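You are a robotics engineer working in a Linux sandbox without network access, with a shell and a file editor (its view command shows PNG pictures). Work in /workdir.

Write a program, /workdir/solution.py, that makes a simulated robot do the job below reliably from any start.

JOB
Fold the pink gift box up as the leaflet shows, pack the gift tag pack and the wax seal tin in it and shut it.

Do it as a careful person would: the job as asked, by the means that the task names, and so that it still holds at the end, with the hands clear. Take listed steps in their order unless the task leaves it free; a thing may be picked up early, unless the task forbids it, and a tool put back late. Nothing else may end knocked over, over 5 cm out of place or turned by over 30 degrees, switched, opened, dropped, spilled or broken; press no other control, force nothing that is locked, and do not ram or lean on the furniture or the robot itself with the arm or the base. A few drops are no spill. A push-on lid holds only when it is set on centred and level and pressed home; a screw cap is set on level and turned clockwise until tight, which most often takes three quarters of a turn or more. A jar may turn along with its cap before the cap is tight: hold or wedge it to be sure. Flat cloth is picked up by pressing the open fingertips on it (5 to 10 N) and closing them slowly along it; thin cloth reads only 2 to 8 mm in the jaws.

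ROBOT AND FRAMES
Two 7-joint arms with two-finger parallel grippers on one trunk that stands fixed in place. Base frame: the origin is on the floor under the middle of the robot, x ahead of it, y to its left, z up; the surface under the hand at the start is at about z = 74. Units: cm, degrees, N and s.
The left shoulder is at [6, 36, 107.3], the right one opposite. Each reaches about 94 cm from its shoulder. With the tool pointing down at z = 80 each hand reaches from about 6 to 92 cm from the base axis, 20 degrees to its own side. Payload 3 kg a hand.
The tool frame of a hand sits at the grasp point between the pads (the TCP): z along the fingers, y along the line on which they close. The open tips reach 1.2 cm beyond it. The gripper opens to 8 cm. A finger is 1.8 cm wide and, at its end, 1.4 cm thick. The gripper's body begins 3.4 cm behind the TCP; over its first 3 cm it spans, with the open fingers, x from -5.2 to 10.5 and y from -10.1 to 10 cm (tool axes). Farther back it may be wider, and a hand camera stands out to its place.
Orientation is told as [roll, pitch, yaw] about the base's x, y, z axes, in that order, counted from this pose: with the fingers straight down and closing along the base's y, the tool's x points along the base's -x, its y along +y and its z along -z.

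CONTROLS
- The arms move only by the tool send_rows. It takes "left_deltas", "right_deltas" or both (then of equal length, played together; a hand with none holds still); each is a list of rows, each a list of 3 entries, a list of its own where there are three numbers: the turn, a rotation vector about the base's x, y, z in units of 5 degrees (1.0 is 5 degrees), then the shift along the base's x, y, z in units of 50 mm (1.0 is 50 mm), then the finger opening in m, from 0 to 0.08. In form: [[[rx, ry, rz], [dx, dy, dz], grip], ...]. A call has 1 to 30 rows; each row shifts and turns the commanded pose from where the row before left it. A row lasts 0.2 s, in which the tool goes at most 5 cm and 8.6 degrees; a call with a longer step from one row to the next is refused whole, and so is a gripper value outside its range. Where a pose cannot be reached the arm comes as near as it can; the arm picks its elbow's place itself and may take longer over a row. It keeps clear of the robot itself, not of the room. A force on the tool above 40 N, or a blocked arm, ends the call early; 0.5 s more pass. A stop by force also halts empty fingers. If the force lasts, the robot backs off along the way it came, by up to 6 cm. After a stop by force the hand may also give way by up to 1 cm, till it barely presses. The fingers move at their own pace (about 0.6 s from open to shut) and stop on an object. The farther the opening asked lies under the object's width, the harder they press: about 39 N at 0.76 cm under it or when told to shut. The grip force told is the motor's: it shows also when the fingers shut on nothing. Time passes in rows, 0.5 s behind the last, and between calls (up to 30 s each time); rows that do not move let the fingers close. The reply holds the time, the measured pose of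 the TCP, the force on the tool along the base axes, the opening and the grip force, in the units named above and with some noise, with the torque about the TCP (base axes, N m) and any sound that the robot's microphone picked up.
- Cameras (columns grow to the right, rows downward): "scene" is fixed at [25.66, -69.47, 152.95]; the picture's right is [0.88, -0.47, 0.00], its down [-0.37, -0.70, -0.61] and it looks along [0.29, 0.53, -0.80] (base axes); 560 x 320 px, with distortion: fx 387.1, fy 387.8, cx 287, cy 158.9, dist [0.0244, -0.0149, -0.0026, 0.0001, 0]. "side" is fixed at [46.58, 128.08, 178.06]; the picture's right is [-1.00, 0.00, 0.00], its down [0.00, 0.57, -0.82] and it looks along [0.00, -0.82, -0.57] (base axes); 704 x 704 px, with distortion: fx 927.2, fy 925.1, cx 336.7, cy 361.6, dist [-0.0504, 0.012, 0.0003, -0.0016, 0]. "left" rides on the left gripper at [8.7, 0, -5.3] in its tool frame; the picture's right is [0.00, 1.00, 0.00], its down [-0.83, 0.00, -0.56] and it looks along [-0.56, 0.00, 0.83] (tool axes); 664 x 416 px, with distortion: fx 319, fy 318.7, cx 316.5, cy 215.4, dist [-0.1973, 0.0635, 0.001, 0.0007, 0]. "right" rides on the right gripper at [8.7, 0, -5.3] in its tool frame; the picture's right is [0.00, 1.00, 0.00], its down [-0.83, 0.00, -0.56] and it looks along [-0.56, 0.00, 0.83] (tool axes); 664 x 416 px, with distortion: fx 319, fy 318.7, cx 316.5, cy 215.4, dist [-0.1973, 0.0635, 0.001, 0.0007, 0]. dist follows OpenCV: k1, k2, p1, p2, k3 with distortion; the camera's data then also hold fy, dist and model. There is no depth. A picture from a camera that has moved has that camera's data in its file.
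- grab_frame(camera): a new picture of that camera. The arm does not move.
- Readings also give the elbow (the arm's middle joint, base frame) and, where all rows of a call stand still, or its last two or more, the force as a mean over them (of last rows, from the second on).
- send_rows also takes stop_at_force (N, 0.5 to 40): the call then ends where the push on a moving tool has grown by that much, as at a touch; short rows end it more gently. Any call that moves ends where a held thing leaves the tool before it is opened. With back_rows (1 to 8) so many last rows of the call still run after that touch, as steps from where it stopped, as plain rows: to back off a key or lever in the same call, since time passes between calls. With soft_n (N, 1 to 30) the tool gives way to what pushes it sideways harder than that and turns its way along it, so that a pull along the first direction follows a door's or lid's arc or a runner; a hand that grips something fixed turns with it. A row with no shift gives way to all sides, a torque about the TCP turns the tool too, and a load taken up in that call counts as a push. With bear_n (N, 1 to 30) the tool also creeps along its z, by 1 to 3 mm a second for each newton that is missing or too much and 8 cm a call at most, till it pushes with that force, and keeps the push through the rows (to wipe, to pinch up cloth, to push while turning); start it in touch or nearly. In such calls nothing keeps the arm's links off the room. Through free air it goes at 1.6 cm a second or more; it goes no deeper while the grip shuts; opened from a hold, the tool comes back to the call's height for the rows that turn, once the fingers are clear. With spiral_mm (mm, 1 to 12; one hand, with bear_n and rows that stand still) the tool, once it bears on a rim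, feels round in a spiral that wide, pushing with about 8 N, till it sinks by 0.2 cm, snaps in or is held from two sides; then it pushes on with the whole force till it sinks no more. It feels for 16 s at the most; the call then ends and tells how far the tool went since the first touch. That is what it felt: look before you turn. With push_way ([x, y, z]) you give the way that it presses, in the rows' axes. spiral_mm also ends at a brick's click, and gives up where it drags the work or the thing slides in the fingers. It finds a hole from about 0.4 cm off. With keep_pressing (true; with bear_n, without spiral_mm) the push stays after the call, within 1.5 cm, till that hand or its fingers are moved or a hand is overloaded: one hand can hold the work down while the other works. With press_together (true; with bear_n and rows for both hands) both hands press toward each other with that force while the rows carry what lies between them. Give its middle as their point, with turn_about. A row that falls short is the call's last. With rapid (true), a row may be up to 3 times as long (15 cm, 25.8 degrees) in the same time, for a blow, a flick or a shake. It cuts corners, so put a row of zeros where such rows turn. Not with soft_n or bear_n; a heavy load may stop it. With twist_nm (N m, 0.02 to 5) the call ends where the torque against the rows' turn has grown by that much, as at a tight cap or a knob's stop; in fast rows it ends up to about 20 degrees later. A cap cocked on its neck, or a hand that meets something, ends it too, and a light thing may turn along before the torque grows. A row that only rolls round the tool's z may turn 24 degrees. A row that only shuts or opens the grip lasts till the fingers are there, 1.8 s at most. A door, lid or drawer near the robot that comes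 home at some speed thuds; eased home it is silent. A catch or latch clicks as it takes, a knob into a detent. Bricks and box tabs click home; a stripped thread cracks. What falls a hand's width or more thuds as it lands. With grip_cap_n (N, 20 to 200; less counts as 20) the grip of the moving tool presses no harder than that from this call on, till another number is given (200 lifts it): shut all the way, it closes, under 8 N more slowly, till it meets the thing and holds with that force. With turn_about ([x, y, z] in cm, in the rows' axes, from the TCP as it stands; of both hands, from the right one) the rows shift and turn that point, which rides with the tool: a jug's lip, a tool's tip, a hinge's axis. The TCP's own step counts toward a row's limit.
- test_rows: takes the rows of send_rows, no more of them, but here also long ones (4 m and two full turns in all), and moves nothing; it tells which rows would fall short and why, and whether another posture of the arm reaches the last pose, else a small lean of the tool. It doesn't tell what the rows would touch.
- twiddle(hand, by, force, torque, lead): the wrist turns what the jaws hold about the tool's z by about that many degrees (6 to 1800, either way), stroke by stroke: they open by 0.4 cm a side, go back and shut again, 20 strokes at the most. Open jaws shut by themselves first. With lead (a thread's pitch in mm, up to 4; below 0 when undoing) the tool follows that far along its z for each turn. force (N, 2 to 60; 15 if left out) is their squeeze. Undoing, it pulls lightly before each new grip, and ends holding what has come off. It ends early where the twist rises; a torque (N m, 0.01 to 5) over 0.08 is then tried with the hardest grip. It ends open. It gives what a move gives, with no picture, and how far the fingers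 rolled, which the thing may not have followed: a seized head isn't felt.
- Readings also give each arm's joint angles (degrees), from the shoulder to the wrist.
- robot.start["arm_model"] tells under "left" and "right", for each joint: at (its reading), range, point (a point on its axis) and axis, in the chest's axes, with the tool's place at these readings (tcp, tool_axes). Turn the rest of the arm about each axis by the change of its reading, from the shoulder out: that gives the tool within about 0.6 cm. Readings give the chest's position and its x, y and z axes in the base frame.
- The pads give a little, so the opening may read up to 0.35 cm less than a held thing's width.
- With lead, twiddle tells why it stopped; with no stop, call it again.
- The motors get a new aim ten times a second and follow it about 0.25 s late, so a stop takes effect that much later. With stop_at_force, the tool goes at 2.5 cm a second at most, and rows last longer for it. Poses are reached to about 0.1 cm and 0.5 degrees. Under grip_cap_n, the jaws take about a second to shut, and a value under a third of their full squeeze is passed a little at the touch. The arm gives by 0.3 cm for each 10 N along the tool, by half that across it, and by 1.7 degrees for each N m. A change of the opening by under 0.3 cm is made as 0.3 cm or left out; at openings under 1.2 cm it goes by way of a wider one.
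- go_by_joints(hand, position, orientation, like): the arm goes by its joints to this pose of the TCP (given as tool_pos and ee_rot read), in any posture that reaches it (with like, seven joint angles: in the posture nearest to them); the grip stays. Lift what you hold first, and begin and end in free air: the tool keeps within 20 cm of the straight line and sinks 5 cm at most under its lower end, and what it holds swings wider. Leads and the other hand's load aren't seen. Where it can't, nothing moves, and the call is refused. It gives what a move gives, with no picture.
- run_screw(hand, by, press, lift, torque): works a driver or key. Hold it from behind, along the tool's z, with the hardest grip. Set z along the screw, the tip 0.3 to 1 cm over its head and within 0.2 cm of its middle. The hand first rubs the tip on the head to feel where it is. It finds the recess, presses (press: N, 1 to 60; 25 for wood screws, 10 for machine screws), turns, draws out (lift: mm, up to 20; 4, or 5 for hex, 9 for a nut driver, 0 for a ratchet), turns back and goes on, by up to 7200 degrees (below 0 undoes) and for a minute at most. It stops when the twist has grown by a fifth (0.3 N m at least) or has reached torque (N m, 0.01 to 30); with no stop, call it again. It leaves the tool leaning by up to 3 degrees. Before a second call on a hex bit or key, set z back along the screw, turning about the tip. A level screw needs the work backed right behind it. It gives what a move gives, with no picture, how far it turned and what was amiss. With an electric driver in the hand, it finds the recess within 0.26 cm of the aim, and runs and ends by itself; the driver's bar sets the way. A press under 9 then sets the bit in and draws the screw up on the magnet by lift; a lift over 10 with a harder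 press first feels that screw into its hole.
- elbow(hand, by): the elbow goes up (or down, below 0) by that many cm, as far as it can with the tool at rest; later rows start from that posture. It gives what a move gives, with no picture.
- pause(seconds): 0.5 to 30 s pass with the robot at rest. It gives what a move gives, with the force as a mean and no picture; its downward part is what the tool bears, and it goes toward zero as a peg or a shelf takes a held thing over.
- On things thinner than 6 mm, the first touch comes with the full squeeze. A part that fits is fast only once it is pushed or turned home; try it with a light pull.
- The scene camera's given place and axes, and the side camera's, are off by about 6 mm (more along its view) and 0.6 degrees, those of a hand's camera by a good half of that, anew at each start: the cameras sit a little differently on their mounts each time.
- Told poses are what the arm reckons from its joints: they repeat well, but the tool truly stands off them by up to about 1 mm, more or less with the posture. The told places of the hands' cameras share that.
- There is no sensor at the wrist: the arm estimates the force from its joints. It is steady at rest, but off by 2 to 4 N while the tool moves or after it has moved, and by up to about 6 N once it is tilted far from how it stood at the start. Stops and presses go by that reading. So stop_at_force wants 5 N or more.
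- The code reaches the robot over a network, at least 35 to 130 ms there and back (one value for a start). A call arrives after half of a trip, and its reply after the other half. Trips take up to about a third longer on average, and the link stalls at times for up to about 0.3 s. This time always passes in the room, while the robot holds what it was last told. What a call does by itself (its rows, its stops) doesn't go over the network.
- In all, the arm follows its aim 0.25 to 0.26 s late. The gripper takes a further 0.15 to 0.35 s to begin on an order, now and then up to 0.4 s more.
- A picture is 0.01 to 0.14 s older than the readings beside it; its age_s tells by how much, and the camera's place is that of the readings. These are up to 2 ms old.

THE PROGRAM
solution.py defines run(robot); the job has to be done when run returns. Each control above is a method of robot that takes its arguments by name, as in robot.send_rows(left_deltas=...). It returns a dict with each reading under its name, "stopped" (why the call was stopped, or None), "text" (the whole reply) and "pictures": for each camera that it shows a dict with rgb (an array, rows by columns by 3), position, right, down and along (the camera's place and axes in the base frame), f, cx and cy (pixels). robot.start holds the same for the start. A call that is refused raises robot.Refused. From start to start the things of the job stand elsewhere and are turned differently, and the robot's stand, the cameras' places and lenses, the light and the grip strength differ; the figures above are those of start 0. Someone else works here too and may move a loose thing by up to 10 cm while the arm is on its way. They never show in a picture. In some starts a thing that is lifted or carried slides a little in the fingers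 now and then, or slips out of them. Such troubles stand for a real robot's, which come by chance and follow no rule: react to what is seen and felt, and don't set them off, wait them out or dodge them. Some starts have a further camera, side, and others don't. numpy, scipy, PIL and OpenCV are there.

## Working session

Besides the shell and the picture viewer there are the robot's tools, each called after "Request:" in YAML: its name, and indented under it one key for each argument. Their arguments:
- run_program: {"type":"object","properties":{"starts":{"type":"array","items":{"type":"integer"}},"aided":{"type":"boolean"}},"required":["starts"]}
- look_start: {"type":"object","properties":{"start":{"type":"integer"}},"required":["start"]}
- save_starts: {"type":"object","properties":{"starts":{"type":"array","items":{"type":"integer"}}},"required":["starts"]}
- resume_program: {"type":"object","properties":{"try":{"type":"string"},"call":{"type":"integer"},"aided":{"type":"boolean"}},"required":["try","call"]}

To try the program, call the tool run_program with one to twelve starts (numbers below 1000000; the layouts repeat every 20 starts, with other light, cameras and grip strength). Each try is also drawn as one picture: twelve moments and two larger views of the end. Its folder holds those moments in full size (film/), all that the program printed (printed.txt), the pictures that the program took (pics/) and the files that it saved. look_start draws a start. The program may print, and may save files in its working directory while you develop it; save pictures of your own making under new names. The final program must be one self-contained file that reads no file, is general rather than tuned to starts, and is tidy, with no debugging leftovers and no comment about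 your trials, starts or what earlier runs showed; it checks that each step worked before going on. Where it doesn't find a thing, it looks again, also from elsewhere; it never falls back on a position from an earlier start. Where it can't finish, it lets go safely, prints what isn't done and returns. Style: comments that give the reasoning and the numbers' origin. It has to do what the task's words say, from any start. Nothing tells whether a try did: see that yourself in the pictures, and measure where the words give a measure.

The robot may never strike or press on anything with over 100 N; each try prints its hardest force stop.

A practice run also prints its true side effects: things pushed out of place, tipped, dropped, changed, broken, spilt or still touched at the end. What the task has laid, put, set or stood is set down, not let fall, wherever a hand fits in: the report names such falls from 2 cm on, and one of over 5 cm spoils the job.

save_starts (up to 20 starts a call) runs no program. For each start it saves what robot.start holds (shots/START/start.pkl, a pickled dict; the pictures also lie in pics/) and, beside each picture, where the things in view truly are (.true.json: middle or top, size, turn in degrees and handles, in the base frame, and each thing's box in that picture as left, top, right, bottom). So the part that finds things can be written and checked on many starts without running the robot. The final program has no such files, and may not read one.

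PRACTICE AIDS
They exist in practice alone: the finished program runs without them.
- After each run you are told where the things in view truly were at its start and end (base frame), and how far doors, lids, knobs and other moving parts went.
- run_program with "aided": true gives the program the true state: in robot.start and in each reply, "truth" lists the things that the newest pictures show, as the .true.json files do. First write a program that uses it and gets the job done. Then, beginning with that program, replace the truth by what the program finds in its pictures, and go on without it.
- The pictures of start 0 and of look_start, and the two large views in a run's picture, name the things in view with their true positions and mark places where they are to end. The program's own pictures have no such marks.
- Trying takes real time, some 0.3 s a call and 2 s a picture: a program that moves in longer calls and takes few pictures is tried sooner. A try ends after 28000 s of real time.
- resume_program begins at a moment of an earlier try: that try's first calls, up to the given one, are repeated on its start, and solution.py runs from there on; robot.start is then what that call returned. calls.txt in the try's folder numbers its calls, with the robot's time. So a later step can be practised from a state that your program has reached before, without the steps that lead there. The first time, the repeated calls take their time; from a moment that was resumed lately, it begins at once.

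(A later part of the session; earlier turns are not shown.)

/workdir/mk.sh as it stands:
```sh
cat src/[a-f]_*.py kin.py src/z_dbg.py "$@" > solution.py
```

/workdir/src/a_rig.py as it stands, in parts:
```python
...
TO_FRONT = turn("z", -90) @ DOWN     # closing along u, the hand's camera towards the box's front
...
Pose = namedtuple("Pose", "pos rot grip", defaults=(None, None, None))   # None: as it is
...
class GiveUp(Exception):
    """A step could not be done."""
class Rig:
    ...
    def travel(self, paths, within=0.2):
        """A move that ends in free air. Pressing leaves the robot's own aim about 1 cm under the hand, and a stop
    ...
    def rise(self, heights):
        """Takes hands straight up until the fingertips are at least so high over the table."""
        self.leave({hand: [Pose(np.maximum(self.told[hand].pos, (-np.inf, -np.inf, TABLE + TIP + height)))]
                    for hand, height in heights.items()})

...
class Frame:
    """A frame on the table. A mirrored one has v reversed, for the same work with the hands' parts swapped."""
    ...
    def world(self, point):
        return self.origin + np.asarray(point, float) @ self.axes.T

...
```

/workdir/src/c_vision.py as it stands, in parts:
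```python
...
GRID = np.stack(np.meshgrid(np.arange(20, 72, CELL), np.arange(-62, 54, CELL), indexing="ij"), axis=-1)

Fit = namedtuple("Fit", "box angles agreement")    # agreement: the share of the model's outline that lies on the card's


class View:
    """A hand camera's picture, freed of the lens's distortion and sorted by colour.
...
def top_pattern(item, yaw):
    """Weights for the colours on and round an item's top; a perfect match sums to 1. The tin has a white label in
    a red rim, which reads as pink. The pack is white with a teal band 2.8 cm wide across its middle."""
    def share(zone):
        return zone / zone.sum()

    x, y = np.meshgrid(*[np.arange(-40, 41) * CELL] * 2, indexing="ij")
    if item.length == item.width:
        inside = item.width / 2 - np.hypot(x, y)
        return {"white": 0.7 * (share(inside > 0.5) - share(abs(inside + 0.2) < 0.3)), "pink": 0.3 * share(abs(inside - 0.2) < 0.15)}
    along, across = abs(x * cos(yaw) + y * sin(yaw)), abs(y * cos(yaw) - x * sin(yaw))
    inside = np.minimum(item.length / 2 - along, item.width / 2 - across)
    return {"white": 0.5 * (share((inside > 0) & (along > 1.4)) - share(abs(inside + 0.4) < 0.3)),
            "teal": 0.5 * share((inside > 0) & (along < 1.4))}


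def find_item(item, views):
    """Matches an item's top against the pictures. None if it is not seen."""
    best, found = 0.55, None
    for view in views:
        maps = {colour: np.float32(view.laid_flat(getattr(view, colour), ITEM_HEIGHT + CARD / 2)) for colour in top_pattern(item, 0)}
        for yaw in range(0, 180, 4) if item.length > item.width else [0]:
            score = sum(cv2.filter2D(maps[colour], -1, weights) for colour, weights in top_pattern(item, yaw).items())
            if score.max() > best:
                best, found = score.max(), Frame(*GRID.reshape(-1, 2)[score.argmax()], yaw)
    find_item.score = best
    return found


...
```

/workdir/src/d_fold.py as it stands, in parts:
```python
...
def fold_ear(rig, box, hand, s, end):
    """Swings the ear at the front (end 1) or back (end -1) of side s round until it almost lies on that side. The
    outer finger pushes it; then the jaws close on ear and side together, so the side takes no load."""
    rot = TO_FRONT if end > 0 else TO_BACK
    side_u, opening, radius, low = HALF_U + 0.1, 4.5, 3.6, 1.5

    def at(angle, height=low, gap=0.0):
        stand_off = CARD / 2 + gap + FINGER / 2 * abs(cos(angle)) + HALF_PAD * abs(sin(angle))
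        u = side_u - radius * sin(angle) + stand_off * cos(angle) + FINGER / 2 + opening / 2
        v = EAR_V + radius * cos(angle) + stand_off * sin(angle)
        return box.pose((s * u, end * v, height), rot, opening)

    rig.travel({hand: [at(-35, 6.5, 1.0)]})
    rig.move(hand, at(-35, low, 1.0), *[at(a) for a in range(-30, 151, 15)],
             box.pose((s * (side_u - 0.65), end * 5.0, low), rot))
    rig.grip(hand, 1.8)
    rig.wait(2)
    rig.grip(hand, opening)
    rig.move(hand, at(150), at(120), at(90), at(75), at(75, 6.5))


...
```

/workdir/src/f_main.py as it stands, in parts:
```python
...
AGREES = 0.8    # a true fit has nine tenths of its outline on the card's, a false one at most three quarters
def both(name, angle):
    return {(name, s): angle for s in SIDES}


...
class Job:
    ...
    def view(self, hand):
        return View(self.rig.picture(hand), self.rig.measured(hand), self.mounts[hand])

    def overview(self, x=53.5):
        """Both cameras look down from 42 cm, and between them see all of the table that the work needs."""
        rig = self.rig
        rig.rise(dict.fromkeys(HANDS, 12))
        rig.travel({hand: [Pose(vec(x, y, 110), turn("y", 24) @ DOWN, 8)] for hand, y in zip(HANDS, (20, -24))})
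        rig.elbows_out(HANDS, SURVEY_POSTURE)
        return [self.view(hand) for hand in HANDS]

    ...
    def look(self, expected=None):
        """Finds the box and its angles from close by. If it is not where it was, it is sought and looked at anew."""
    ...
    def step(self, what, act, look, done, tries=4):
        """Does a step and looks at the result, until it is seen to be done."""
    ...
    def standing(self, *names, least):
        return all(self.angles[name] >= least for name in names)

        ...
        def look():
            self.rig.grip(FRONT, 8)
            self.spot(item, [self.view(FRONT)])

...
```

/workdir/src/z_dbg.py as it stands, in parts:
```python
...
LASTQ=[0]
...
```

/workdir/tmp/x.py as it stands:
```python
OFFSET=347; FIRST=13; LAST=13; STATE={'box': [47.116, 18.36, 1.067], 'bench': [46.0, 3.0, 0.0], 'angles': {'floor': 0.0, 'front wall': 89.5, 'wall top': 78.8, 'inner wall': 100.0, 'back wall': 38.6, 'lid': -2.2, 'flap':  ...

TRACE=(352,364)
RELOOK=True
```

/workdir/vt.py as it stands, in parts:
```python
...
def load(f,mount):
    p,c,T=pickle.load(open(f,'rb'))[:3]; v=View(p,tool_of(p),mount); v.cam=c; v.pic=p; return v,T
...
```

```bash
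cd /workdir && cat src/f_main.py src/z_dbg.py
```

```text
# ------------------------------------------------------------------------------------------------------- the job

Item = namedtuple("Item", "name width length parking place yaw")
ITEM_HEIGHT, OVER_RIM = 1.7, RIM + 0.5
# In the box the pack lies across at the back and the tin before it, 1 cm clear of each other and of the flap's way.
ITEMS = (Item("gift tag pack", 5.2, 9.0, (42, 41), (0, -3.1), 0),
         Item("wax seal tin", 4.8, 4.8, (54, 39), (0, 2.9), -90))
SIDES = (1, -1)
# Joint angles for the two looking poses with the elbow swung out by about 40 degrees (worked out from the arm model).
SURVEY_POSTURE, LOOK_POSTURE = [-60, 31, 88, 105, -18, 95, 35], [-82, 43, 101, 151, -54, 54, -30]
STRIP = ("front wall", "wall top", "inner wall")
AGREES = 0.8    # a true fit has nine tenths of its outline on the card's, a false one at most three quarters


def both(name, angle):
    return {(name, s): angle for s in SIDES}


def side_up(s):
    """Folding a side over presses its ears on the flat panels, which bends them back a little."""
    return {("side", s): 85, ("front ear", s): -20, ("back ear", s): -18}


class Job:
    def __init__(self, robot):
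        self.rig = Rig(robot)
        self.box, self.angles = None, dict.fromkeys(PANELS, 0.0)
        self.items, self.room, self.bench = {}, None, None
        self.mounts = {hand: np.zeros(6) for hand in HANDS}

    # Looking

    def view(self, hand):
        return View(self.rig.picture(hand), self.rig.measured(hand), self.mounts[hand])

    def overview(self, x=53.5):
        """Both cameras look down from 42 cm, and between them see all of the table that the work needs."""
        rig = self.rig
        rig.rise(dict.fromkeys(HANDS, 12))
        rig.travel({hand: [Pose(vec(x, y, 110), turn("y", 24) @ DOWN, 8)] for hand, y in zip(HANDS, (20, -24))})
        rig.elbows_out(HANDS, SURVEY_POSTURE)
        return [self.view(hand) for hand in HANDS]

    def close_view(self):
        """From over the box's front, with the back hand out of sight behind the lid."""
        rig, box = self.rig, self.box
        rig.travel({hand: [Pose(vec(*rig.told[hand].pos[:2], max(rig.told[hand].pos[2], TABLE + 12))), pose]
                    for hand, pose in ((FRONT, box.pose((0, 9, 18), TO_FRONT, 8)), (BACK, box.pose((0, -35, 16), TO_BACK)))})
        rig.elbows_out(HANDS, LOOK_POSTURE)
        return [self.view(FRONT)]

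    def fit(self, views, expected):
        """Fits the box near its last place or, failing that, wherever it is. None if it is not seen."""
        fits = [fit_box(views, self.box, self.angles, expected)] if self.box else []
        if not fits or fits[0].agreement < AGREES:
            found = seek_box(views, fits[0].angles if fits else self.angles)
            fits += [fit_box(views, found, self.angles, expected)] if found else []
        return max(fits, key=lambda fit: fit.agreement, default=None)

    def survey(self, expected=None):
        """Finds the box and the free room from high up."""
        for x, enough in (53.5, AGREES), (47, 0.7), (60, 0.5):
            views = self.overview(x)
            fit = self.fit(views, expected or {})
            if fit and fit.agreement > enough:
                self.box, self.angles = fit.box, fit.angles
                self.room = Room(views, self.box, self.angles)
                return views
        raise GiveUp("finding the box")

    def look(self, expected=None):
        """Finds the box and its angles from close by. If it is not where it was, it is sought and looked at anew."""
        for enough in AGREES, AGREES, 0.7, 0.6:
            views = self.close_view()
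            fit = fit_box(views, self.box, self.angles, expected or {})
            moved = np.linalg.norm(fit.box.origin - self.box.origin) > 4 or abs(wrap(fit.box.yaw - self.box.yaw)) > 15
            if fit.agreement < enough:
                self.box = self.fit(self.overview(), expected or {}).box
                continue
            self.box = fit.box
            if not moved:
                self.angles = fit.angles
                return views
        raise GiveUp("finding the box")

    def calibrate(self):
        """The cameras sit some millimetres off their told places. Views of the flat blank from three sides show by
        how much, since that error turns with the hand and the blank does not."""
        rig, mounts = self.rig, list(self.mounts.values())
        for enough in 0.9, 0.8, 0.7:
            for mount in mounts:
                mount[:] = 0
            for x in 53.5, 47, 60:
                views = self.overview(x)
                self.box = seek_box(views, self.angles)
                if self.box:
                    break
            else:
                break
            over = vec(min(self.box.x, 50), max(self.box.y + 4, -10), TABLE + 21)    # within the left arm's reach
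            rig.travel({BACK: [Pose(vec(48, -50, 108), DOWN)]})
            for yaw, aside in (0, (-5, 0, 0)), (-90, (0, 8, 0)), (-165, (4, 2, 0)):
                rig.travel({FRONT: [Pose(over + aside, turn("z", yaw) @ DOWN)]})
                views.append(self.view(FRONT))
            rig.travel({FRONT: [Pose(vec(48, 20, 100), TO_FRONT)]})
            fit = fine_fit(views, self.box, self.angles, mounts=mounts)
            if fit.agreement > enough:
                self.box, self.room = fit.box, Room(views[:2], fit.box, self.angles)
                return views
        raise GiveUp("finding the flat blank")

    # Trying

    def back_off(self):
        """Lets go of the card, if a hand has it, and takes both hands up."""
        rig = self.rig
        for hand in HANDS:
            for _ in range(3):
                try:
                    rig.resync(hand)
                    if rig.told[hand].grip < 2 and rig.measured(hand).grip > 0.1:
                        rig.grip(hand, min(8, rig.measured(hand).grip + 2.5))
                    rig.rise({hand: 12})
                    break
                except Hitch:
                    continue

    def attempt(self, what, action):
        try:
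            action()
            return True
        except Hitch as hitch:
            print(f"{what}: {hitch}")
            self.back_off()
            return False

    def step(self, what, act, look, done, tries=4):
        """Does a step and looks at the result, until it is seen to be done."""
        for _ in range(tries):
            self.attempt(what, act)
            if not any(self.attempt(what, look) for _ in range(3)):
                break
            if done():
                return
        raise GiveUp(what)

    def standing(self, *names, least):
        return all(self.angles[name] >= least for name in names)

    def near(self, goal):
        return np.linalg.norm(self.box.origin - goal.origin) < 2.5 and abs(wrap(self.box.yaw - goal.yaw)) < 6

    # The loose things

    def spot(self, item, views):
        """Finds an item in these views, else from 35 cm over where it was last seen, else from high up."""
        rig, seen = self.rig, find_item(item, views)
        if not seen and item in self.items:
            rig.rise({FRONT: 24})
            rig.travel({FRONT: [Pose(self.items[item].world((0, 0, 28)) + (0, 6, 0), TO_FRONT, 8)]})
            seen = find_item(item, [self.view(FRONT)])
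        for x in 53.5, 47, 60:
            seen = seen or find_item(item, self.overview(x))
        if not seen:
            raise GiveUp(f"finding the {item.name}")
        self.items[item] = seen

    def hover_over(self, item):
        """Looks at an item from just over it, last thing before the grasp, since it may have been moved."""
        rig = self.rig
        for _ in range(5):
            above = self.items[item].world((0, 0, 11))
            rig.rise({FRONT: 9})
            rig.travel({FRONT: [Pose(above, self.grasp_turn(item), 8)]})
            self.spot(item, [self.view(FRONT)])
            if np.linalg.norm(self.items[item].world((0, 0, 11)) - rig.told[FRONT].pos) < 2.5:
                return self.items[item]
        raise Hitch(f"the {item.name} is not where it can be seen from close by")

    def grasp_turn(self, item):
        spot = self.items[item]
        if item.length > item.width:
            return turn("z", wrap(spot.yaw + 45, 180) - 45) @ DOWN
        return turn("z", -90 if self.in_box(spot, 2) else -45) @ DOWN

    def in_box(self, spot, margin=0.0):
        u, v, _ = self.box.local(spot.origin)
        return abs(u) < HALF_U + margin and abs(v) < HALF_V + margin

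    def carry(self, item, route, floor):
        """Picks an item up and takes it along `route` (x, y, the height of its underside, the hand's yaw) to set it
        down on a surface `floor` over the table. It is kept low, so that it falls little if it slips."""
        rig = self.rig
        spot = self.hover_over(item)
        base = CARD if self.in_box(spot) else 0
        grasp = TIP + 0.25                       # the fingertips 2.5 mm over what the item lies on
        rig.move(FRONT, Pose(spot.world((0, 0, base + 8)), self.grasp_turn(item), item.width + (1.2 if base else 2.6)),
                 Pose(spot.world((0, 0, base + grasp + 2.2))))
        if not rig.move(FRONT, Pose(spot.world((0, 0, base + grasp))), stop_at_force=12):
            raise Hitch(f"a finger met something on its way down to the {item.name}")
        rig.grip(FRONT, 0, grip_cap_n=25)
        try:
            if abs(rig.measured(FRONT).grip - item.width + 0.1) > 0.6:
                raise Hitch(f"the jaws do not hold the {item.name} across")
            path = [Pose(vec(x, y, TABLE + height + grasp), turn("z", yaw) @ DOWN) for x, y, height, yaw in route]
            lift = max(route[0][2], OVER_RIM if base else 0)
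            rig.move(FRONT, Pose(spot.world((0, 0, lift + grasp))), *path, Pose(vec(*route[-1][:2], TABLE + floor + grasp + 2)),
                     step=3, carrying=True)
        finally:
            if rig.measured(FRONT).grip > 2:
                with suppress(Hitch):
                    rig.move(FRONT, Pose(vec(*rig.told[FRONT].pos[:2], TABLE + floor + grasp)), stop_at_force=9)
                rig.grip(FRONT, min(8, rig.measured(FRONT).grip + 0.9))
            self.items[item] = Frame(*rig.told[FRONT].pos[:2])
            rig.rise({FRONT: 9})

    def park(self, item):
        """The items lie where the blank has to go, so they wait at the far left."""
        def look():
            self.rig.grip(FRONT, 8)
            self.spot(item, [self.view(FRONT)])

        parking = self.room.free_spot(vec(*item.parking), item.length / 2 + 2)
        self.step(f"setting the {item.name} aside", lambda: self.carry(item, [(*parking, 2.4, item.yaw / 2)], 0), look,
                  lambda: self.items[item].y > parking[1] - 4, tries=5)

    def pack(self, item):
        def act():
            box = self.box
            route = [(0, 15, 2.4), (0, 14, OVER_RIM), (*item.place, OVER_RIM)]
            if self.in_box(self.items[item], 3):
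                route = route[-1:]
            self.carry(item, [(*box.world((u, v, 0))[:2], height, box.yaw + item.yaw) for u, v, height in route], CARD)

        def done():
            return np.abs(self.box.local(self.items[item].origin)[:2] - item.place).max() < 1.2

        self.step(f"packing the {item.name}", act, lambda: self.spot(item, self.look()), done, tries=5)

    # The steps, in the leaflet's order

    def get_ready(self):
        views = self.calibrate()
        for item in ITEMS:
            self.spot(item, views[:2])
        for item in ITEMS:
            self.park(item)
        self.survey()

    def first_side(self):
        """The side nearer to the robot is folded where the blank lies, and is then the handle to move it by."""
        s = -1 if abs(self.box.yaw) < 90 else 1

        def act():
            yaw = wrap(self.box.yaw, 180)
            upright = Frame(self.box.x, self.box.y, yaw, mirrored=yaw < 0)
            fold_side(self.rig, upright, s if abs(wrap(self.box.yaw - yaw)) < 90 else -s, self.angles["side", s])

        self.step("folding the first side up", act, lambda: self.survey(side_up(s)), lambda: self.standing(("side", s), least=68))

    def turn_to_work(self):
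        """The place of work is as far from the robot's body as leaves a hand 5 cm of room beyond the blank."""
        rig, s = self.rig, max(SIDES, key=lambda s: self.angles["side", s])
        beyond = GRID[self.room.taken & (GRID[..., 0] > 50) & (np.abs(GRID[..., 1]) < 30)][:, 0].min(initial=np.inf)
        self.bench = Frame(np.clip(beyond - 17.5, 42, 46), 3)

        def act():
            box = self.box
            hand_yaw, stroke = wrap(box.yaw, 180) + 90, []
            for frame in self.room.slide(box, self.angles, self.bench):
                if not -5 < hand_yaw + wrap(frame.yaw - box.yaw) < 190:    # the wrist's range; the rest takes a new grip
                    break
                stroke.append(frame)
            rig.travel({FRONT: [Pose(vec(45, 38, 105), TO_FRONT)], BACK: [Pose(rig.told[BACK].pos, TO_BACK)]})
            on_wall = pinch_side(rig, box, BACK, s, 0, turn("z", hand_yaw - box.yaw) @ DOWN)
            rig.move(BACK, *map(on_wall, stroke), step=2)
            release(rig, BACK)
            rig.travel({BACK: [Pose(rig.told[BACK].pos + 8 * UP, TO_BACK)]})
            self.box = stroke[-1]

        self.step("bringing the blank between the hands", act, self.survey, lambda: self.near(self.bench), tries=5)

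    def second_side(self):
        s = min(SIDES, key=lambda s: self.angles["side", s])
        self.step("folding the second side up", lambda: fold_side(self.rig, self.box, s, self.angles["side", s]),
                  lambda: self.look(side_up(s)), lambda: self.standing(("side", s), least=68))

    def front_ears(self):
        rig, ears = self.rig, both("front ear", 89)

        def act():
            box = self.box
            for s in SIDES:
                if not self.standing(("front ear", s), least=30):
                    rig.travel({FRONT: [box.pose((8 * s, 12, 8), TO_FRONT, 4.5)]})
                    pinch_side(rig, box, BACK, s, -6.5, TO_BACK, 4)
                    fold_ear(rig, box, FRONT, s, 1)
                    release(rig, BACK)

        self.step("folding the front ears in", act, lambda: self.look(ears), lambda: self.standing(*ears, least=30))

    def front_wall(self):
        def act():
            lift_front(self.rig, self.box, raised=self.angles["front wall"] + self.angles["wall top"] / 2 > 5)

        self.step("folding the front wall up", act, lambda: self.look(dict(zip(STRIP, (47, 9, 8)))),
                  lambda: self.standing("front wall", least=35))

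    def inner_wall(self):
        def done():
            return self.angles["front wall"] < 30 and sum(self.angles[name] for name in STRIP) > 60

        self.step("creasing the inner wall", lambda: crease_inner_wall(self.rig, self.box, [self.angles[n] for n in STRIP]),
                  lambda: self.look(dict(zip(STRIP, (16, 10, 53)))), done)

    def lock_front(self):
        """Unless its tabs hold, the front wall springs back to about 50 degrees."""
        def act():
            sprung = self.angles["front wall"] > 35 and sum(self.angles[name] for name in STRIP) > 130
            roll_front(self.rig, self.box, sprung)

        self.step("locking the inner wall", act, lambda: self.look(dict(zip(STRIP, (89, 79, 100)))),
                  lambda: self.standing("front wall", least=80), tries=6)

    def back_ears(self):
        rig, ears = self.rig, both("back ear", 89)

        def act():
            box, rot = self.box, lean(-7, TO_FRONT)
            rig.travel({FRONT: [box.pose((0, 7.35, 8), rot, 0)], BACK: [box.pose((0, -13, 8), TO_BACK, 4.5)]})
            press(rig, box, FRONT, (0, 7.35, RIM), rot, 0, 20)
            for s in SIDES:
                if not self.standing(("back ear", s), least=30):
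                    fold_ear(rig, box, BACK, s, -1)

        self.step("folding the back ears in", act, lambda: self.look(ears), lambda: self.standing(*ears, least=30))

    def move_along(self):
        """Brings the lid between the hands."""
        rig, goal = self.rig, Frame(self.bench.x + 1, 19)

        def act():
            on_wall = pinch_side(rig, self.box, FRONT, 1, 3, TO_FRONT)
            rig.move(FRONT, on_wall(goal), step=2)
            release(rig, FRONT)
            self.box = goal

        self.step("moving the box along", act, self.look, lambda: self.near(goal))

    def lid_flaps(self):
        rig, wings = self.rig, both("wing", 93)

        def act():
            box = self.box
            rig.travel({FRONT: [box.pose((0, -16, 9), lean(-7, TO_FRONT), 3)], BACK: [box.pose((9, -29, 8), TO_BACK, 0)]})
            hold_flat(rig, box, FRONT, 0, -16, 3)
            for s in SIDES:
                if not self.standing(("wing", s), least=80):
                    rig.travel({BACK: [box.pose((9.5 * s, -27, 6.5), TO_BACK)]})
                    fold_over(rig, BACK, Flap(box, (WING_U * s, -24.2), (s, 0), WING, TO_BACK), self.angles["wing", s], 170)
                    rig.travel({BACK: [box.pose((9.5 * s, -27, 6.5), TO_BACK)]})
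            # The flap is bent less, so that it springs against the front wall from inside and holds the lid.
            if not self.standing("flap", least=35):
                rig.travel({BACK: [box.pose((4.7, -33, 6.5), TO_BACK), box.pose((4.7, -33, 6.5), DOWN)]})
                fold_over(rig, BACK, Flap(box, (4.7, FLAP_V), (0, -1), FLAP, DOWN), self.angles["flap"], 125, 15)

        self.step("folding the lid's wings and flap in", act, lambda: self.look({**wings, "flap": FLAP_REST}),
                  lambda: self.standing(*wings, least=80) and self.standing("flap", least=35))

    def back_wall(self):
        self.step("folding the back wall up", lambda: raise_back(self.rig, self.box),
                  lambda: self.look({"back wall": 37, "lid": 3}), lambda: self.standing("back wall", least=20))

    def pack_both(self):
        for item in ITEMS:
            self.pack(item)

    def shut(self):
        rig, level = self.rig, {"back wall": 87, "lid": 93}

        def act():
            shut_lid(rig, self.box)
            rig.rise({BACK: 12})
            rig.wait(3)

        def look():
            views = self.look(level)
            if self.angles["back wall"] + self.angles["lid"] > 160:
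                # Only from the side does a lid that is ajar stand out over the rim.
                rig.travel({FRONT: [self.box.pose((-6, 0, 13), DOWN)]})
                views.append(self.view(FRONT))
                self.box, self.angles, _ = fit_box(views, self.box, self.angles, {"lid": level["lid"]})

        self.step("shutting the lid", act, look, lambda: self.angles["back wall"] + self.angles["lid"] > 175)

    STEPS = (get_ready, first_side, turn_to_work, second_side, front_ears, front_wall, inner_wall, lock_front,
             back_ears, move_along, lid_flaps, back_wall, pack_both, shut)


def run(robot):
    job, to_do = Job(robot), list(Job.STEPS)
    try:
        while to_do:
            to_do[0](job)
            del to_do[0]
        print("The box is folded, packed and shut.")
    except (GiveUp, Hitch, robot.Refused) as trouble:
        print(f"Stopped at: {trouble}. Not done:", ", ".join(step.__name__.replace("_", " ") for step in to_do))
    job.back_off()
import pickle
np.set_printoptions(precision=2, suppress=True)
NAMES={'left side':('side',1),'right side':('side',-1),'left front ear':('front ear',1),'right front ear':('front ear',-1),'left back ear':('back ear',1),'right back ear':('back ear',-1),'left lid wing':('wing',1),'right lid wing':('wing',-1),'lid flap':'flap','front wall':'front wall','wall top':'wall top','inner wall':'inner wall','back wall':'back wall','lid':'lid'}
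def short(n): return (''.join(w[0] for w in n[0].split())+'+-'[n[1]<0]) if isinstance(n,tuple) else {'lid':'LID','flap':'FL'}.get(n,''.join(w[0] for w in n.split()).upper())
class Log:
    def __init__(s,robot): s._r=robot; s.start=robot.start; s.Refused=robot.Refused; s.n=OFFSET; s.t=0; s.T={}; s.f=open('joints.txt','w'); s.note(robot.start); s.pics=0
    def note(s,r): s.T.update({t['name'].replace('pink gift box ',''):t for t in r.get('truth',[])})
    def show(s,cam='side'):
        s.grab_frame(camera=cam); b,a=true_box(s.T); print(f'   ({s.n}) {b.x:.1f} {b.y:.1f} {b.yaw:.1f}',' '.join(f'{short(n)}={x:.0f}' for n,x in a.items() if abs(x)>1.5 and abs(x-s.a.get(n,0))>1.5)); s.a=a
    a={}
    def __getattr__(s,k):
        f=getattr(s._r,k)
        def g(**kw):
            r=f(**kw); s.n+=1; s.t=r.get('time_s',s.t)
            if k=='grab_frame':
                s.note(r); pickle.dump((r['pictures'][kw['camera']],kw['camera'],dict(s.T)),open(f'v{s.n:03d}.pkl','wb'))
            elif 'left_joint angles' in r:
                jl,jr=r['left_joint angles'],r['right_joint angles']
                s.f.write(f"{s.n} {r['time_s']} {jl} {jr} {gap(jl,jr,r['left_opening'],r['right_opening'])} P {r['left_tool_pos']} {r['right_tool_pos']} F {r['left_contact_force']} {r['right_contact_force']} op {r['left_opening']} {r['right_opening']} {r['stopped'] or ''}\n"); s.f.flush()
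                odd=[l[:10]+l[-75:] if len(l)>85 else l for l in r.get('text','').split('\n') if l.startswith('heard') or 'reach' in l or 'short' in l]
                if odd: print('  ',s.n,*odd)
                if TRACE[0]<=s.n<=TRACE[1]: s.show()
            return r
        return g
def true_box(T):
    b=T['pink gift box']; yaw=b['yaw']-180
    ax=[np.degrees(np.arctan2(*(np.array(T[k]['axis'][:2])[::-1]))) for k in ('back wall','front wall','left side','right side') if k in T]
    d=[x for x in [(a-yaw+45)%90-45 for a in ax] if abs(x)<1.2]
    if d: yaw+=np.mean(d)
    return Frame(b['centre'][0],b['centre'][1],wrap(yaw)),{n:T[k]['now'] if k in T else 0 for k,n in NAMES.items()}
def true_item(T,item):
    t=T.get(item.name); return t and Frame(*t['centre'][:2],t['yaw']+90)
class Watched(Job):
    def tell(self,tag,names,q=None):
        R=self.rig.robot; b=self.box; out=f'[{R.n}|{R.t:.0f}]{tag} {b.x:.1f} {b.y:.1f} {b.yaw:.1f} q{LASTQ[0]:.2f}'
        if 'pink gift box' in R.T:
            tb,ta=true_box(R.T); e=tb.local(b.origin); out+=f' err {e[0]:.2f} {e[1]:.2f} {wrap(b.yaw-tb.yaw):.1f} '+' '.join(f'{short(n)}={self.angles[n]:.0f}/{ta[n]:.0f}' for n in names or [])
        else: out+=' '+' '.join(f'{short(n)}={self.angles[n]:.0f}' for n in names or [])
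        print(out)
    def look(self,expected=None): v=super().look(expected); self.tell('',expected); return v
    def survey(self,expected=None): v=super().survey(expected); self.tell('S',expected); return v
    def calibrate(self):
        v=super().calibrate(); self.tell('C',[]); print('   mounts',*[np.r_[m[:3],np.degrees(m[3:])] for m in self.mounts.values()]); return v
    def spot(self,item,views):
        super().spot(item,views); f=self.items[item]; t=true_item(self.rig.robot.T,item)
        print(f'   {self.rig.robot.n} {item.name.split()[-1]} {f.x:.1f} {f.y:.1f} {f.yaw:.0f} s{find_item.score:.2f}', f'err {f.x-t.x:.1f} {f.y-t.y:.1f}' if t else '')
LASTQ=[0]
_fit_box,_fine_fit=fit_box,fine_fit
def fit_box(*a,**k): f=_fit_box(*a,**k); LASTQ[0]=f.agreement; return f
def fine_fit(*a,**k): f=_fine_fit(*a,**k); LASTQ[0]=f.agreement; return f
TRACE=(0,-1); OFFSET=0; FIRST=0; LAST=99; STATE=None; RELOOK=False
def fr(f): return f and [round(float(x),3) for x in (f.x,f.y,f.yaw)]
def state(job): return dict(box=fr(job.box),bench=fr(job.bench),angles={k:round(float(a),1) for k,a in job.angles.items()},mounts={h:m.round(5).tolist() for h,m in job.mounts.items()},items=[fr(job.items.get(i)) for i in ITEMS],grips={h:float(p.grip) for h,p in job.rig.told.items()})
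def setup(job):
    if not STATE: return
    job.box=Frame(*STATE['box']); job.bench=STATE['bench'] and Frame(*STATE['bench']); job.angles=STATE['angles']
    for h,m in STATE['mounts'].items(): job.mounts[h][:]=m
    job.items={i:Frame(*f) for i,f in zip(ITEMS,STATE['items']) if f}
    if FIRST<=2: job.survey()
    elif RELOOK: job.look()
def run(robot):
    job=Watched(Log(robot)); setup(job); f=open('states.txt','w')
    try:
        for k,s in enumerate(Job.STEPS):
            if FIRST<=k<=LAST: f.write(f'{k} {job.rig.robot.n} {state(job)}\n'); f.flush(); print('==',k,s.__name__); s(job)
        print('DONE',job.angles['back wall'],job.angles['lid'])
    except (GiveUp,Hitch) as e: print('GAVE UP',e)
```

View /workdir/tmp/l.png

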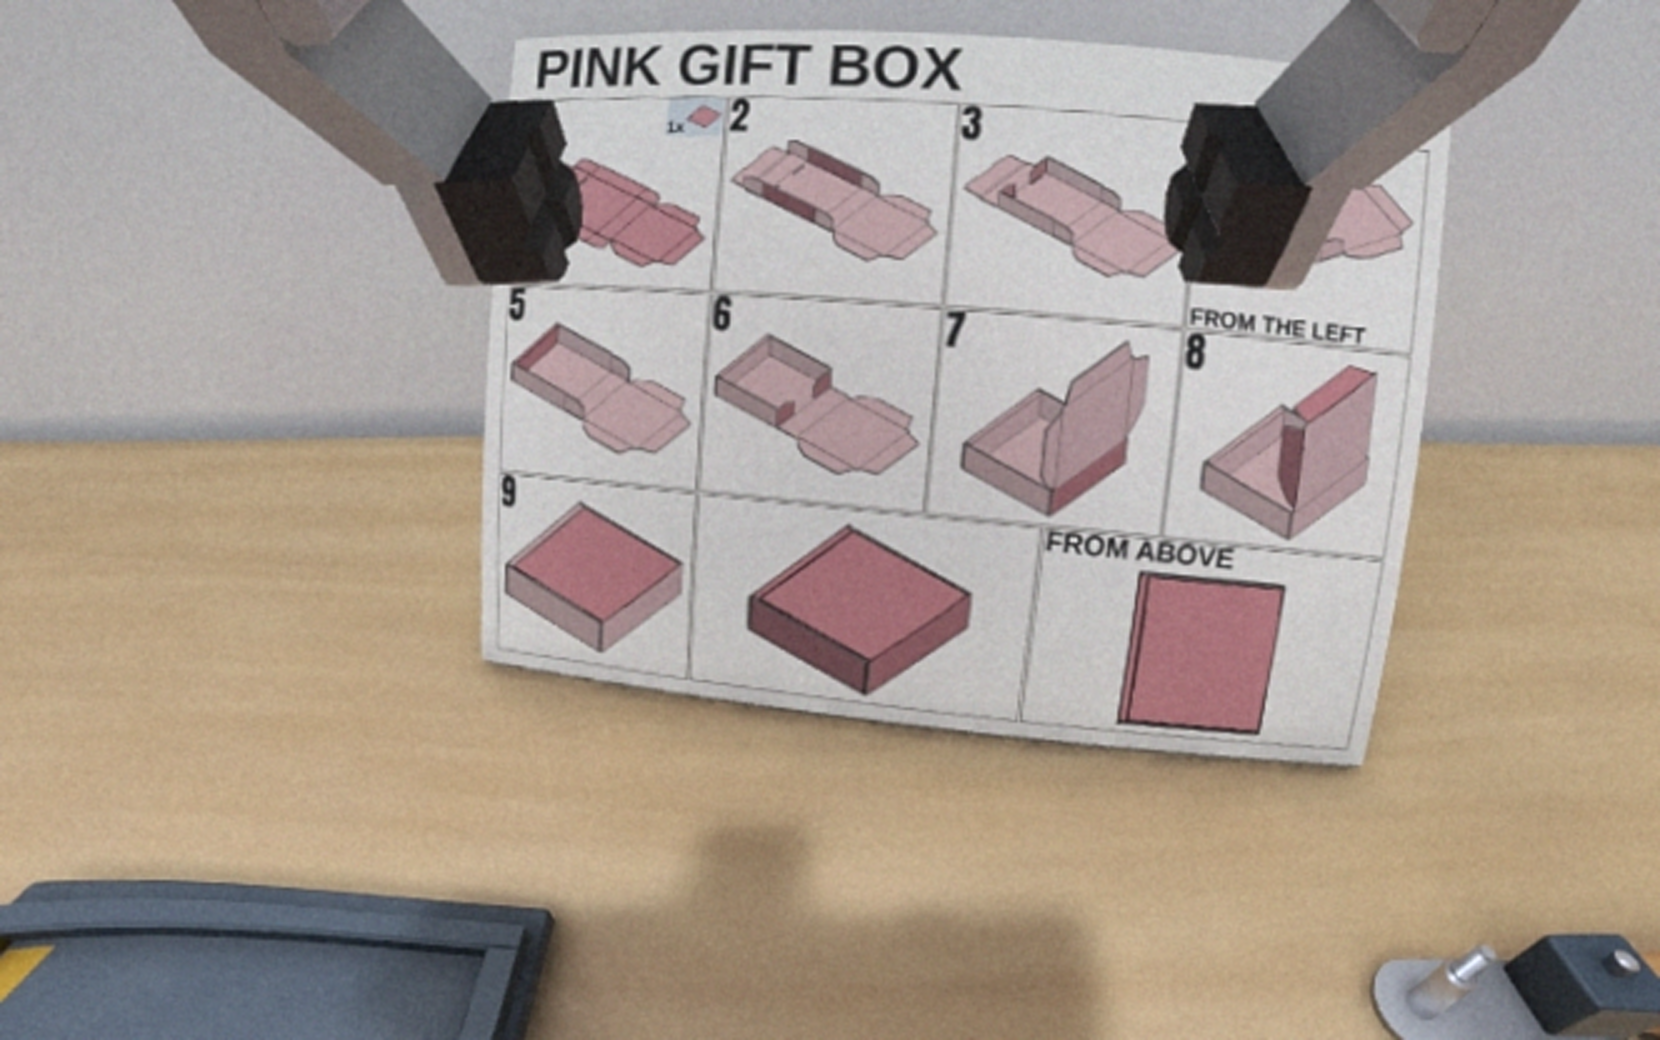

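```bash
cd /workdir && ls -la tmp/*.png | head -50; ls runs | tail -8; cat rs.py; ls shots/0 shots/0/pics; python -c "
import json;d=json.load(open('shots/0/pics/000_side.true.json'))
for t in (d if isinstance(d,list) else d.get('things',d)):
    print(t)
" | cut -c1-400
```

```text
-rw-r--r-- 1 agent agent 1935155 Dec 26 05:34 tmp/l.png
-rw-r--r-- 1 agent agent  698248 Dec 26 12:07 tmp/m.png
-rw-r--r-- 1 agent agent  612526 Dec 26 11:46 tmp/m1.png
-rw-r--r-- 1 agent agent  866703 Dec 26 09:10 tmp/o.png
-rw-r--r-- 1 agent agent  740124 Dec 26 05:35 tmp/o1.png
-rw-r--r-- 1 agent agent  761757 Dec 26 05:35 tmp/o2.png
-rw-r--r-- 1 agent agent  946235 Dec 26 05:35 tmp/o3.png
-rw-r--r-- 1 agent agent 2741742 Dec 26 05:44 tmp/p.png
-rw-r--r-- 1 agent agent 3140850 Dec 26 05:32 tmp/scenes0.png
-rw-r--r-- 1 agent agent 2194598 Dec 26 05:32 tmp/scenes1.png
067_start17
068_start6
069_start6
070_start6
071_start10
071_start13
071_start3
071_start8
# python rs.py RUN FIRST LAST [extra]: builds for resuming RUN at the start of step FIRST
import sys,glob,subprocess
run=glob.glob(f'/workdir/runs/{sys.argv[1]}*')[0]
for l in open(run+'/states.txt'):
    k,n,st=l.split(' ',2)
    if k==sys.argv[2]: break
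else: sys.exit('no such step')
open('/workdir/tmp/x.py','w').write(f'OFFSET={n}; FIRST={k}; LAST={sys.argv[3]}; STATE={st}\n'+(sys.argv[4] if len(sys.argv)>4 else '')+'\n')
subprocess.run('sh mk.sh tmp/x.py',shell=True,cwd='/workdir'); print(run.split('/')[-1],'call',n)
shots/0:
pics
start.pkl

shots/0/pics:
000_left.json
000_left.png
000_left.true.json
000_right.json
000_right.png
000_right.true.json
000_scene.json
000_scene.png
000_scene.true.json
000_side.json
000_side.png
000_side.true.json
{'name': 'pink gift box', 'centre': [47.1, -14.0, 74.1], 'size': [16.3, 15.3, 0.3], 'yaw': 153.0, 'tilt': 0, 'foot_top_z': [74.0, 74.3], 'box': [280, 358, 393, 424]}
{'name': 'gift tag pack', 'centre': [41.9, 14.2, 74.8], 'size': [5.2, 9.0, 1.7], 'yaw': -21.0, 'tilt': 0, 'foot_top_z': [74.0, 75.7], 'box': [344, 463, 392, 511]}
{'name': 'pink gift box inside', 'top': [47.0, -14.2, 74.3], 'size': [13.6, 11.6], 'yaw': 153.0}
{'name': 'wax seal tin', 'centre': [53.1, 13.0, 74.8], 'size': [4.8, 4.8, 1.7], 'yaw': -76.0, 'tilt': 0, 'foot_top_z': [74.0, 75.7], 'box': [286, 469, 315, 495]}
{'name': 'pink gift box left back ear', 'centre': [51.9, -27.4, 74.1], 'handles': [[50.3, -28.6, 74.1]], 'moves': 'turns', 'axis': [-0.89, 0.45, 0.0], 'pivot': [53.1, -25.2, 74.1], 'now': 0.0, 'shut_open': [90.0, 0.0], 'box': [300, 344, 320, 358]}
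{'name': 'pink gift box left side', 'centre': [56.3, -18.7, 74.1], 'moves': 'turns', 'axis': [-0.45, -0.89, 0.0], 'pivot': [54.4, -17.7, 74.1], 'now': 0.0, 'shut_open': [90.0, 0.0], 'box': [267, 353, 318, 398]}
{'name': 'pink gift box left lid wing', 'centre': [46.7, -35.6, 74.1], 'handles': [[47.2, -36.9, 74.1]], 'moves': 'turns', 'axis': [-0.45, -0.89, 0.0], 'pivot': [45.4, -34.6, 74.1], 'now': 0.0, 'shut_open': [90.0, 0.0], 'box': [327, 315, 359, 340]}
{'name': 'pink gift box back wall', 'centre': [42.7, -22.8, 74.1], 'moves': 'turns', 'axis': [-0.89, 0.45, 0.0], 'pivot': [43.7, -20.9, 74.1], 'now': -0.0, 'shut_open': [90.0, 0.0], 'box': [319, 350, 402, 380]}
{'name': 'pink gift box left front ear', 'centre': [60.8, -9.7, 74.1], 'handles': [[61.0, -7.5, 74.1]], 'moves': 'turns', 'axis': [0.89, -0.45, 0.0], 'pivot': [59.7, -12.2, 74.1], 'now': -0.0, 'shut_open': [90.0, 0.0], 'box': [261, 393, 279, 415]}
{'name': 'pink gift box lid', 'centre': [38.5, -31.1, 74.1], 'moves': 'turns', 'axis': [-0.89, 0.45, 0.0], 'pivot': [41.7, -24.7, 74.1], 'now': 0.0, 'shut_open': [90.0, 0.0], 'box': [335, 315, 428, 368]}
{'name': 'pink gift box front wall', 'centre': [51.6, -5.3, 74.1], 'moves': 'turns', 'axis': [0.89, -0.45, 0.0], 'pivot': [50.6, -7.2, 74.1], 'now': -0.0, 'shut_open': [90.0, 0.0], 'box': [267, 398, 358, 438]}
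{'name': 'roller handle', 'centre': [69.0, -46.1, 76.5], 'size': [19.4, 3.2, 4.9], 'yaw': -90.0, 'tilt': 0, 'foot_top_z': [74.0, 78.9]}
{'name': 'pink gift box wall top', 'centre': [52.7, -3.0, 74.1], 'moves': 'turns', 'axis': [0.89, -0.45, 0.0], 'pivot': [52.5, -3.4, 74.1], 'now': -0.0, 'shut_open': [90.0, 0.0], 'box': [268, 411, 346, 439]}
{'name': 'iron type holder', 'centre': [69.0, 4.0, 75.0], 'size': [21.1, 8.4, 2.1], 'yaw': -90.0, 'tilt': 0, 'foot_top_z': [74.0, 76.1], 'box': [179, 406, 241, 490]}
{'name': 'pink gift box right back ear', 'centre': [33.5, -18.1, 74.1], 'handles': [[33.1, -19.9, 74.1]], 'moves': 'turns', 'axis': [-0.89, 0.45, 0.0], 'pivot': [34.6, -15.9, 74.1], 'now': 0.0, 'shut_open': [90.0, 0.0], 'box': [394, 368, 418, 386]}
{'name': 'pink gift box inner wall', 'centre': [53.8, -0.9, 74.1], 'handles': [[54.4, 0.3, 74.1]], 'moves': 'turns', 'axis': [0.89, -0.45, 0.0], 'pivot': [52.8, -2.8, 74.1], 'now': 0.0, 'shut_open': [90.0, 0.0], 'box': [258, 414, 344, 452]}
```

```bash
cd /workdir && cp -r src old/src_ctx7 && python - <<'E'
import re
def sub(path, a, b):
    s=open(path).read(); assert s.count(a)==1,(path,a,s.count(a)); open(path,'w').write(s.replace(a,b))
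d,f,c,z='src/d_fold.py','src/f_main.py','src/c_vision.py','src/z_dbg.py'
sub(d,'''side. The
    outer finger pushes it; then the jaws close on ear and side together, so the side takes no load."""''','''side. One
    finger pushes it; then the jaws close on ear and side together, so the side takes no load. The fingertips stay
    2.6 cm up, since the other finger swings wide and has to pass over low things on the table."""''')
sub(d,'4.5, 3.6, 1.5','4.5, 3.6, 2.6')
sub(f,'rig.told[hand].grip < 2 and','rig.told[hand].grip < 3 and')
sub(c,'''        return {"white": 0.7 * (share(inside > 0.5) - share(abs(inside + 0.2) < 0.3)), "pink": 0.3 * share(abs(inside - 0.2) < 0.15)}''',
'''        return {"white": 0.7 * (share(inside > 0.5) - share(abs(inside + 0.2) < 0.3)),
                "pink": 0.3 * share(abs(inside - 0.2) < 0.15), "teal": -2 * share(inside > 0)}''')
sub(c,'''    """Matches an item's top against the pictures. None if it is not seen."""
    best, found = 0.55, None
''','''    """Where an item's top matches the pictures best."""
    best = Match(None, 0.0)
''')
sub(c,'''            if score.max() > best:
                best, found = score.max(), Frame(*GRID.reshape(-1, 2)[score.argmax()], yaw)
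    find_item.score = best
    return found
''','''            if score.max() > best.score:
                best = Match(Frame(*GRID.reshape(-1, 2)[score.argmax()], yaw), score.max())
    return best
''')
sub(c,'''lies on the card's

''','''lies on the card's
Match = namedtuple("Match", "place score")

''')
sub(f,'''        rig, seen = self.rig, find_item(item, views)
        if not seen and item in self.items:
            rig.rise({FRONT: 24})
            rig.travel({FRONT: [Pose(self.items[item].world((0, 0, 28)) + (0, 6, 0), TO_FRONT, 8)]})
            seen = find_item(item, [self.view(FRONT)])
        for x in 53.5, 47, 60:
            seen = seen or find_item(item, self.overview(x))
        if not seen:
            raise GiveUp(f"finding the {item.name}")
        self.items[item] = seen
''','''        def looks():
            yield views
            if item in self.items:
                self.rig.rise({FRONT: 24})
                self.rig.travel({FRONT: [Pose(self.items[item].world((0, 0, 28)) + (0, 6, 0), TO_FRONT, 8)]})
                yield [self.view(FRONT)]
            yield from map(self.overview, LOOKOUTS)

        best = Match(None, 0.0)
        for pictures in looks():
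            best = max(best, find_item(item, pictures), key=lambda match: match.score)
            if best.score > 0.7:
                break
        if best.score < 0.5:
            raise GiveUp(f"finding the {item.name}")
        self.items[item] = best.place
''')
sub(f,'''STRIP = (''','''LOOKOUTS = (53.5, 47, 60)    # how far ahead the hands stand for a view from high up: first choice, then the others
STRIP = (''')
sub(f,'def overview(self, x=53.5):','def overview(self, x=LOOKOUTS[0]):')
sub(f,'for x, enough in (53.5, AGREES), (47, 0.7), (60, 0.5):','for x, enough in zip(LOOKOUTS, (AGREES, 0.7, 0.5)):')
sub(f,'            for x in 53.5, 47, 60:','            for x in LOOKOUTS:')
sub(f,'''lambda: self.look(ears), lambda: self.standing(*ears, least=30))

    def front_wall''','''lambda: self.look(ears), lambda: self.standing(*ears, least=30))
        self.angles.update(ears)    # once inside the outline, an ear's angle no longer shows

    def front_wall''')
sub(f,'''        self.step("locking the inner wall", act, lambda: self.look(dict(zip(STRIP, (89, 79, 100)))),
                  lambda: self.standing("front wall", least=80), tries=6)
''','''        locked = dict(zip(STRIP, (89, 79, 100)))
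        self.step("locking the inner wall", act, lambda: self.look(locked),
                  lambda: self.standing("front wall", least=80), tries=6)
        self.angles.update({**locked, **both("side", 89), **both("front ear", 89)})
''')
sub(f,'''lambda: self.look(ears), lambda: self.standing(*ears, least=30))

    def move_along''','''lambda: self.look(ears), lambda: self.standing(*ears, least=30))
        self.angles.update(ears)

    def move_along''')
sub(z,'s{find_item.score:.2f}','s{LASTQ[1]:.2f}')
sub(z,'LASTQ=[0]\n','''LASTQ=[0,0]
_find_item=find_item
def find_item(*a): m=_find_item(*a); LASTQ[1]=m.score; return m
''')
E
cat tmp/ex.py; cat runs/071_start10/states.txt | cut -c1-90; cat runs/071_start3/states.txt | cut -c1-90 | tail -5
```

```text
def probe(rig,tag='',cam='side'):
    R=rig.robot; R.grab_frame(camera=cam); b,a=true_box(R.T); c=slabs({**dict.fromkeys(PANELS,0.0),**a}); k=list(PANELS).index(('tab',1))
    tab=c[k][:,2:].mean(axis=(0,1)); p=b.local(rig.measured(FRONT).pos); f=rig.force(FRONT)@b.axes
    print(f"{R.n} {tag:10s} box {b.x:.2f} {b.y:.2f} {b.yaw:.1f} FW{a['front wall']:.1f} WT{a['wall top']:.1f} IW{a['inner wall']:.1f} fe{a['front ear',1]:.0f},{a['front ear',-1]:.0f} tab {tab[1]:.2f} {tab[2]:.2f} | v{p[1]:.2f} h{p[2]:.2f} F {f[1]:.0f} {f[2]:.0f} op {rig.reply['left_opening']} g{rig.reply['left_grasp_force']:.0f}")
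0 0 {'box': None, 'bench': None, 'angles': {'floor': 0.0, 'front wall': 0.0, 'wall top': 0
1 44 {'box': [47.961, -16.411, -173.838], 'bench': None, 'angles': {'floor': 0.0, 'front w
2 62 {'box': [48.075, -16.426, -173.444], 'bench': None, 'angles': {'floor': 0.0, 'front w
3 88 {'box': [42.358, 3.132, -0.296], 'bench': [42.25, 3.0, 0.0], 'angles': {'floor': 0.0,
4 104 {'box': [42.466, 3.118, 0.001], 'bench': [42.25, 3.0, 0.0], 'angles': {'floor': 0.0,
5 164 {'box': [42.789, 3.194, -0.159], 'bench': [42.25, 3.0, 0.0], 'angles': {'floor': 0.0
6 181 {'box': [42.863, 3.088, -0.337], 'bench': [42.25, 3.0, 0.0], 'angles': {'floor': 0.0
7 191 {'box': [42.895, 3.097, -0.327], 'bench': [42.25, 3.0, 0.0], 'angles': {'floor': 0.0
8 224 {'box': [42.798, 3.326, 0.433], 'bench': [42.25, 3.0, 0.0], 'angles': {'floor': 0.0,
9 242 {'box': [42.82, 3.317, 0.425], 'bench': [42.25, 3.0, 0.0], 'angles': {'floor': 0.0, 
10 250 {'box': [43.286, 18.955, -0.008], 'bench': [42.25, 3.0, 0.0], 'angles': {'floor': 0
11 291 {'box': [43.281, 18.885, 0.145], 'bench': [42.25, 3.0, 0.0], 'angles': {'floor': 0.
12 305 {'box': [43.355, 18.651, 0.381], 'bench': [42.25, 3.0, 0.0], 'angles': {'floor': 0.
13 329 {'box': [43.353, 18.646, 0.383], 'bench': [42.25, 3.0, 0.0], 'angles': {'floor': 0.
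9 197 {'box': [42.443, 3.071, -0.005], 'bench': [42.25, 3.0, 0.0], 'angles': {'floor': 0.0
10 205 {'box': [43.168, 19.033, -0.14], 'bench': [42.25, 3.0, 0.0], 'angles': {'floor': 0.
11 245 {'box': [43.18, 19.006, 0.034], 'bench': [42.25, 3.0, 0.0], 'angles': {'floor': 0.0
12 259 {'box': [43.326, 18.756, 0.484], 'bench': [42.25, 3.0, 0.0], 'angles': {'floor': 0.
13 283 {'box': [43.31, 18.794, 0.492], 'bench': [42.25, 3.0, 0.0], 'angles': {'floor': 0.0
```

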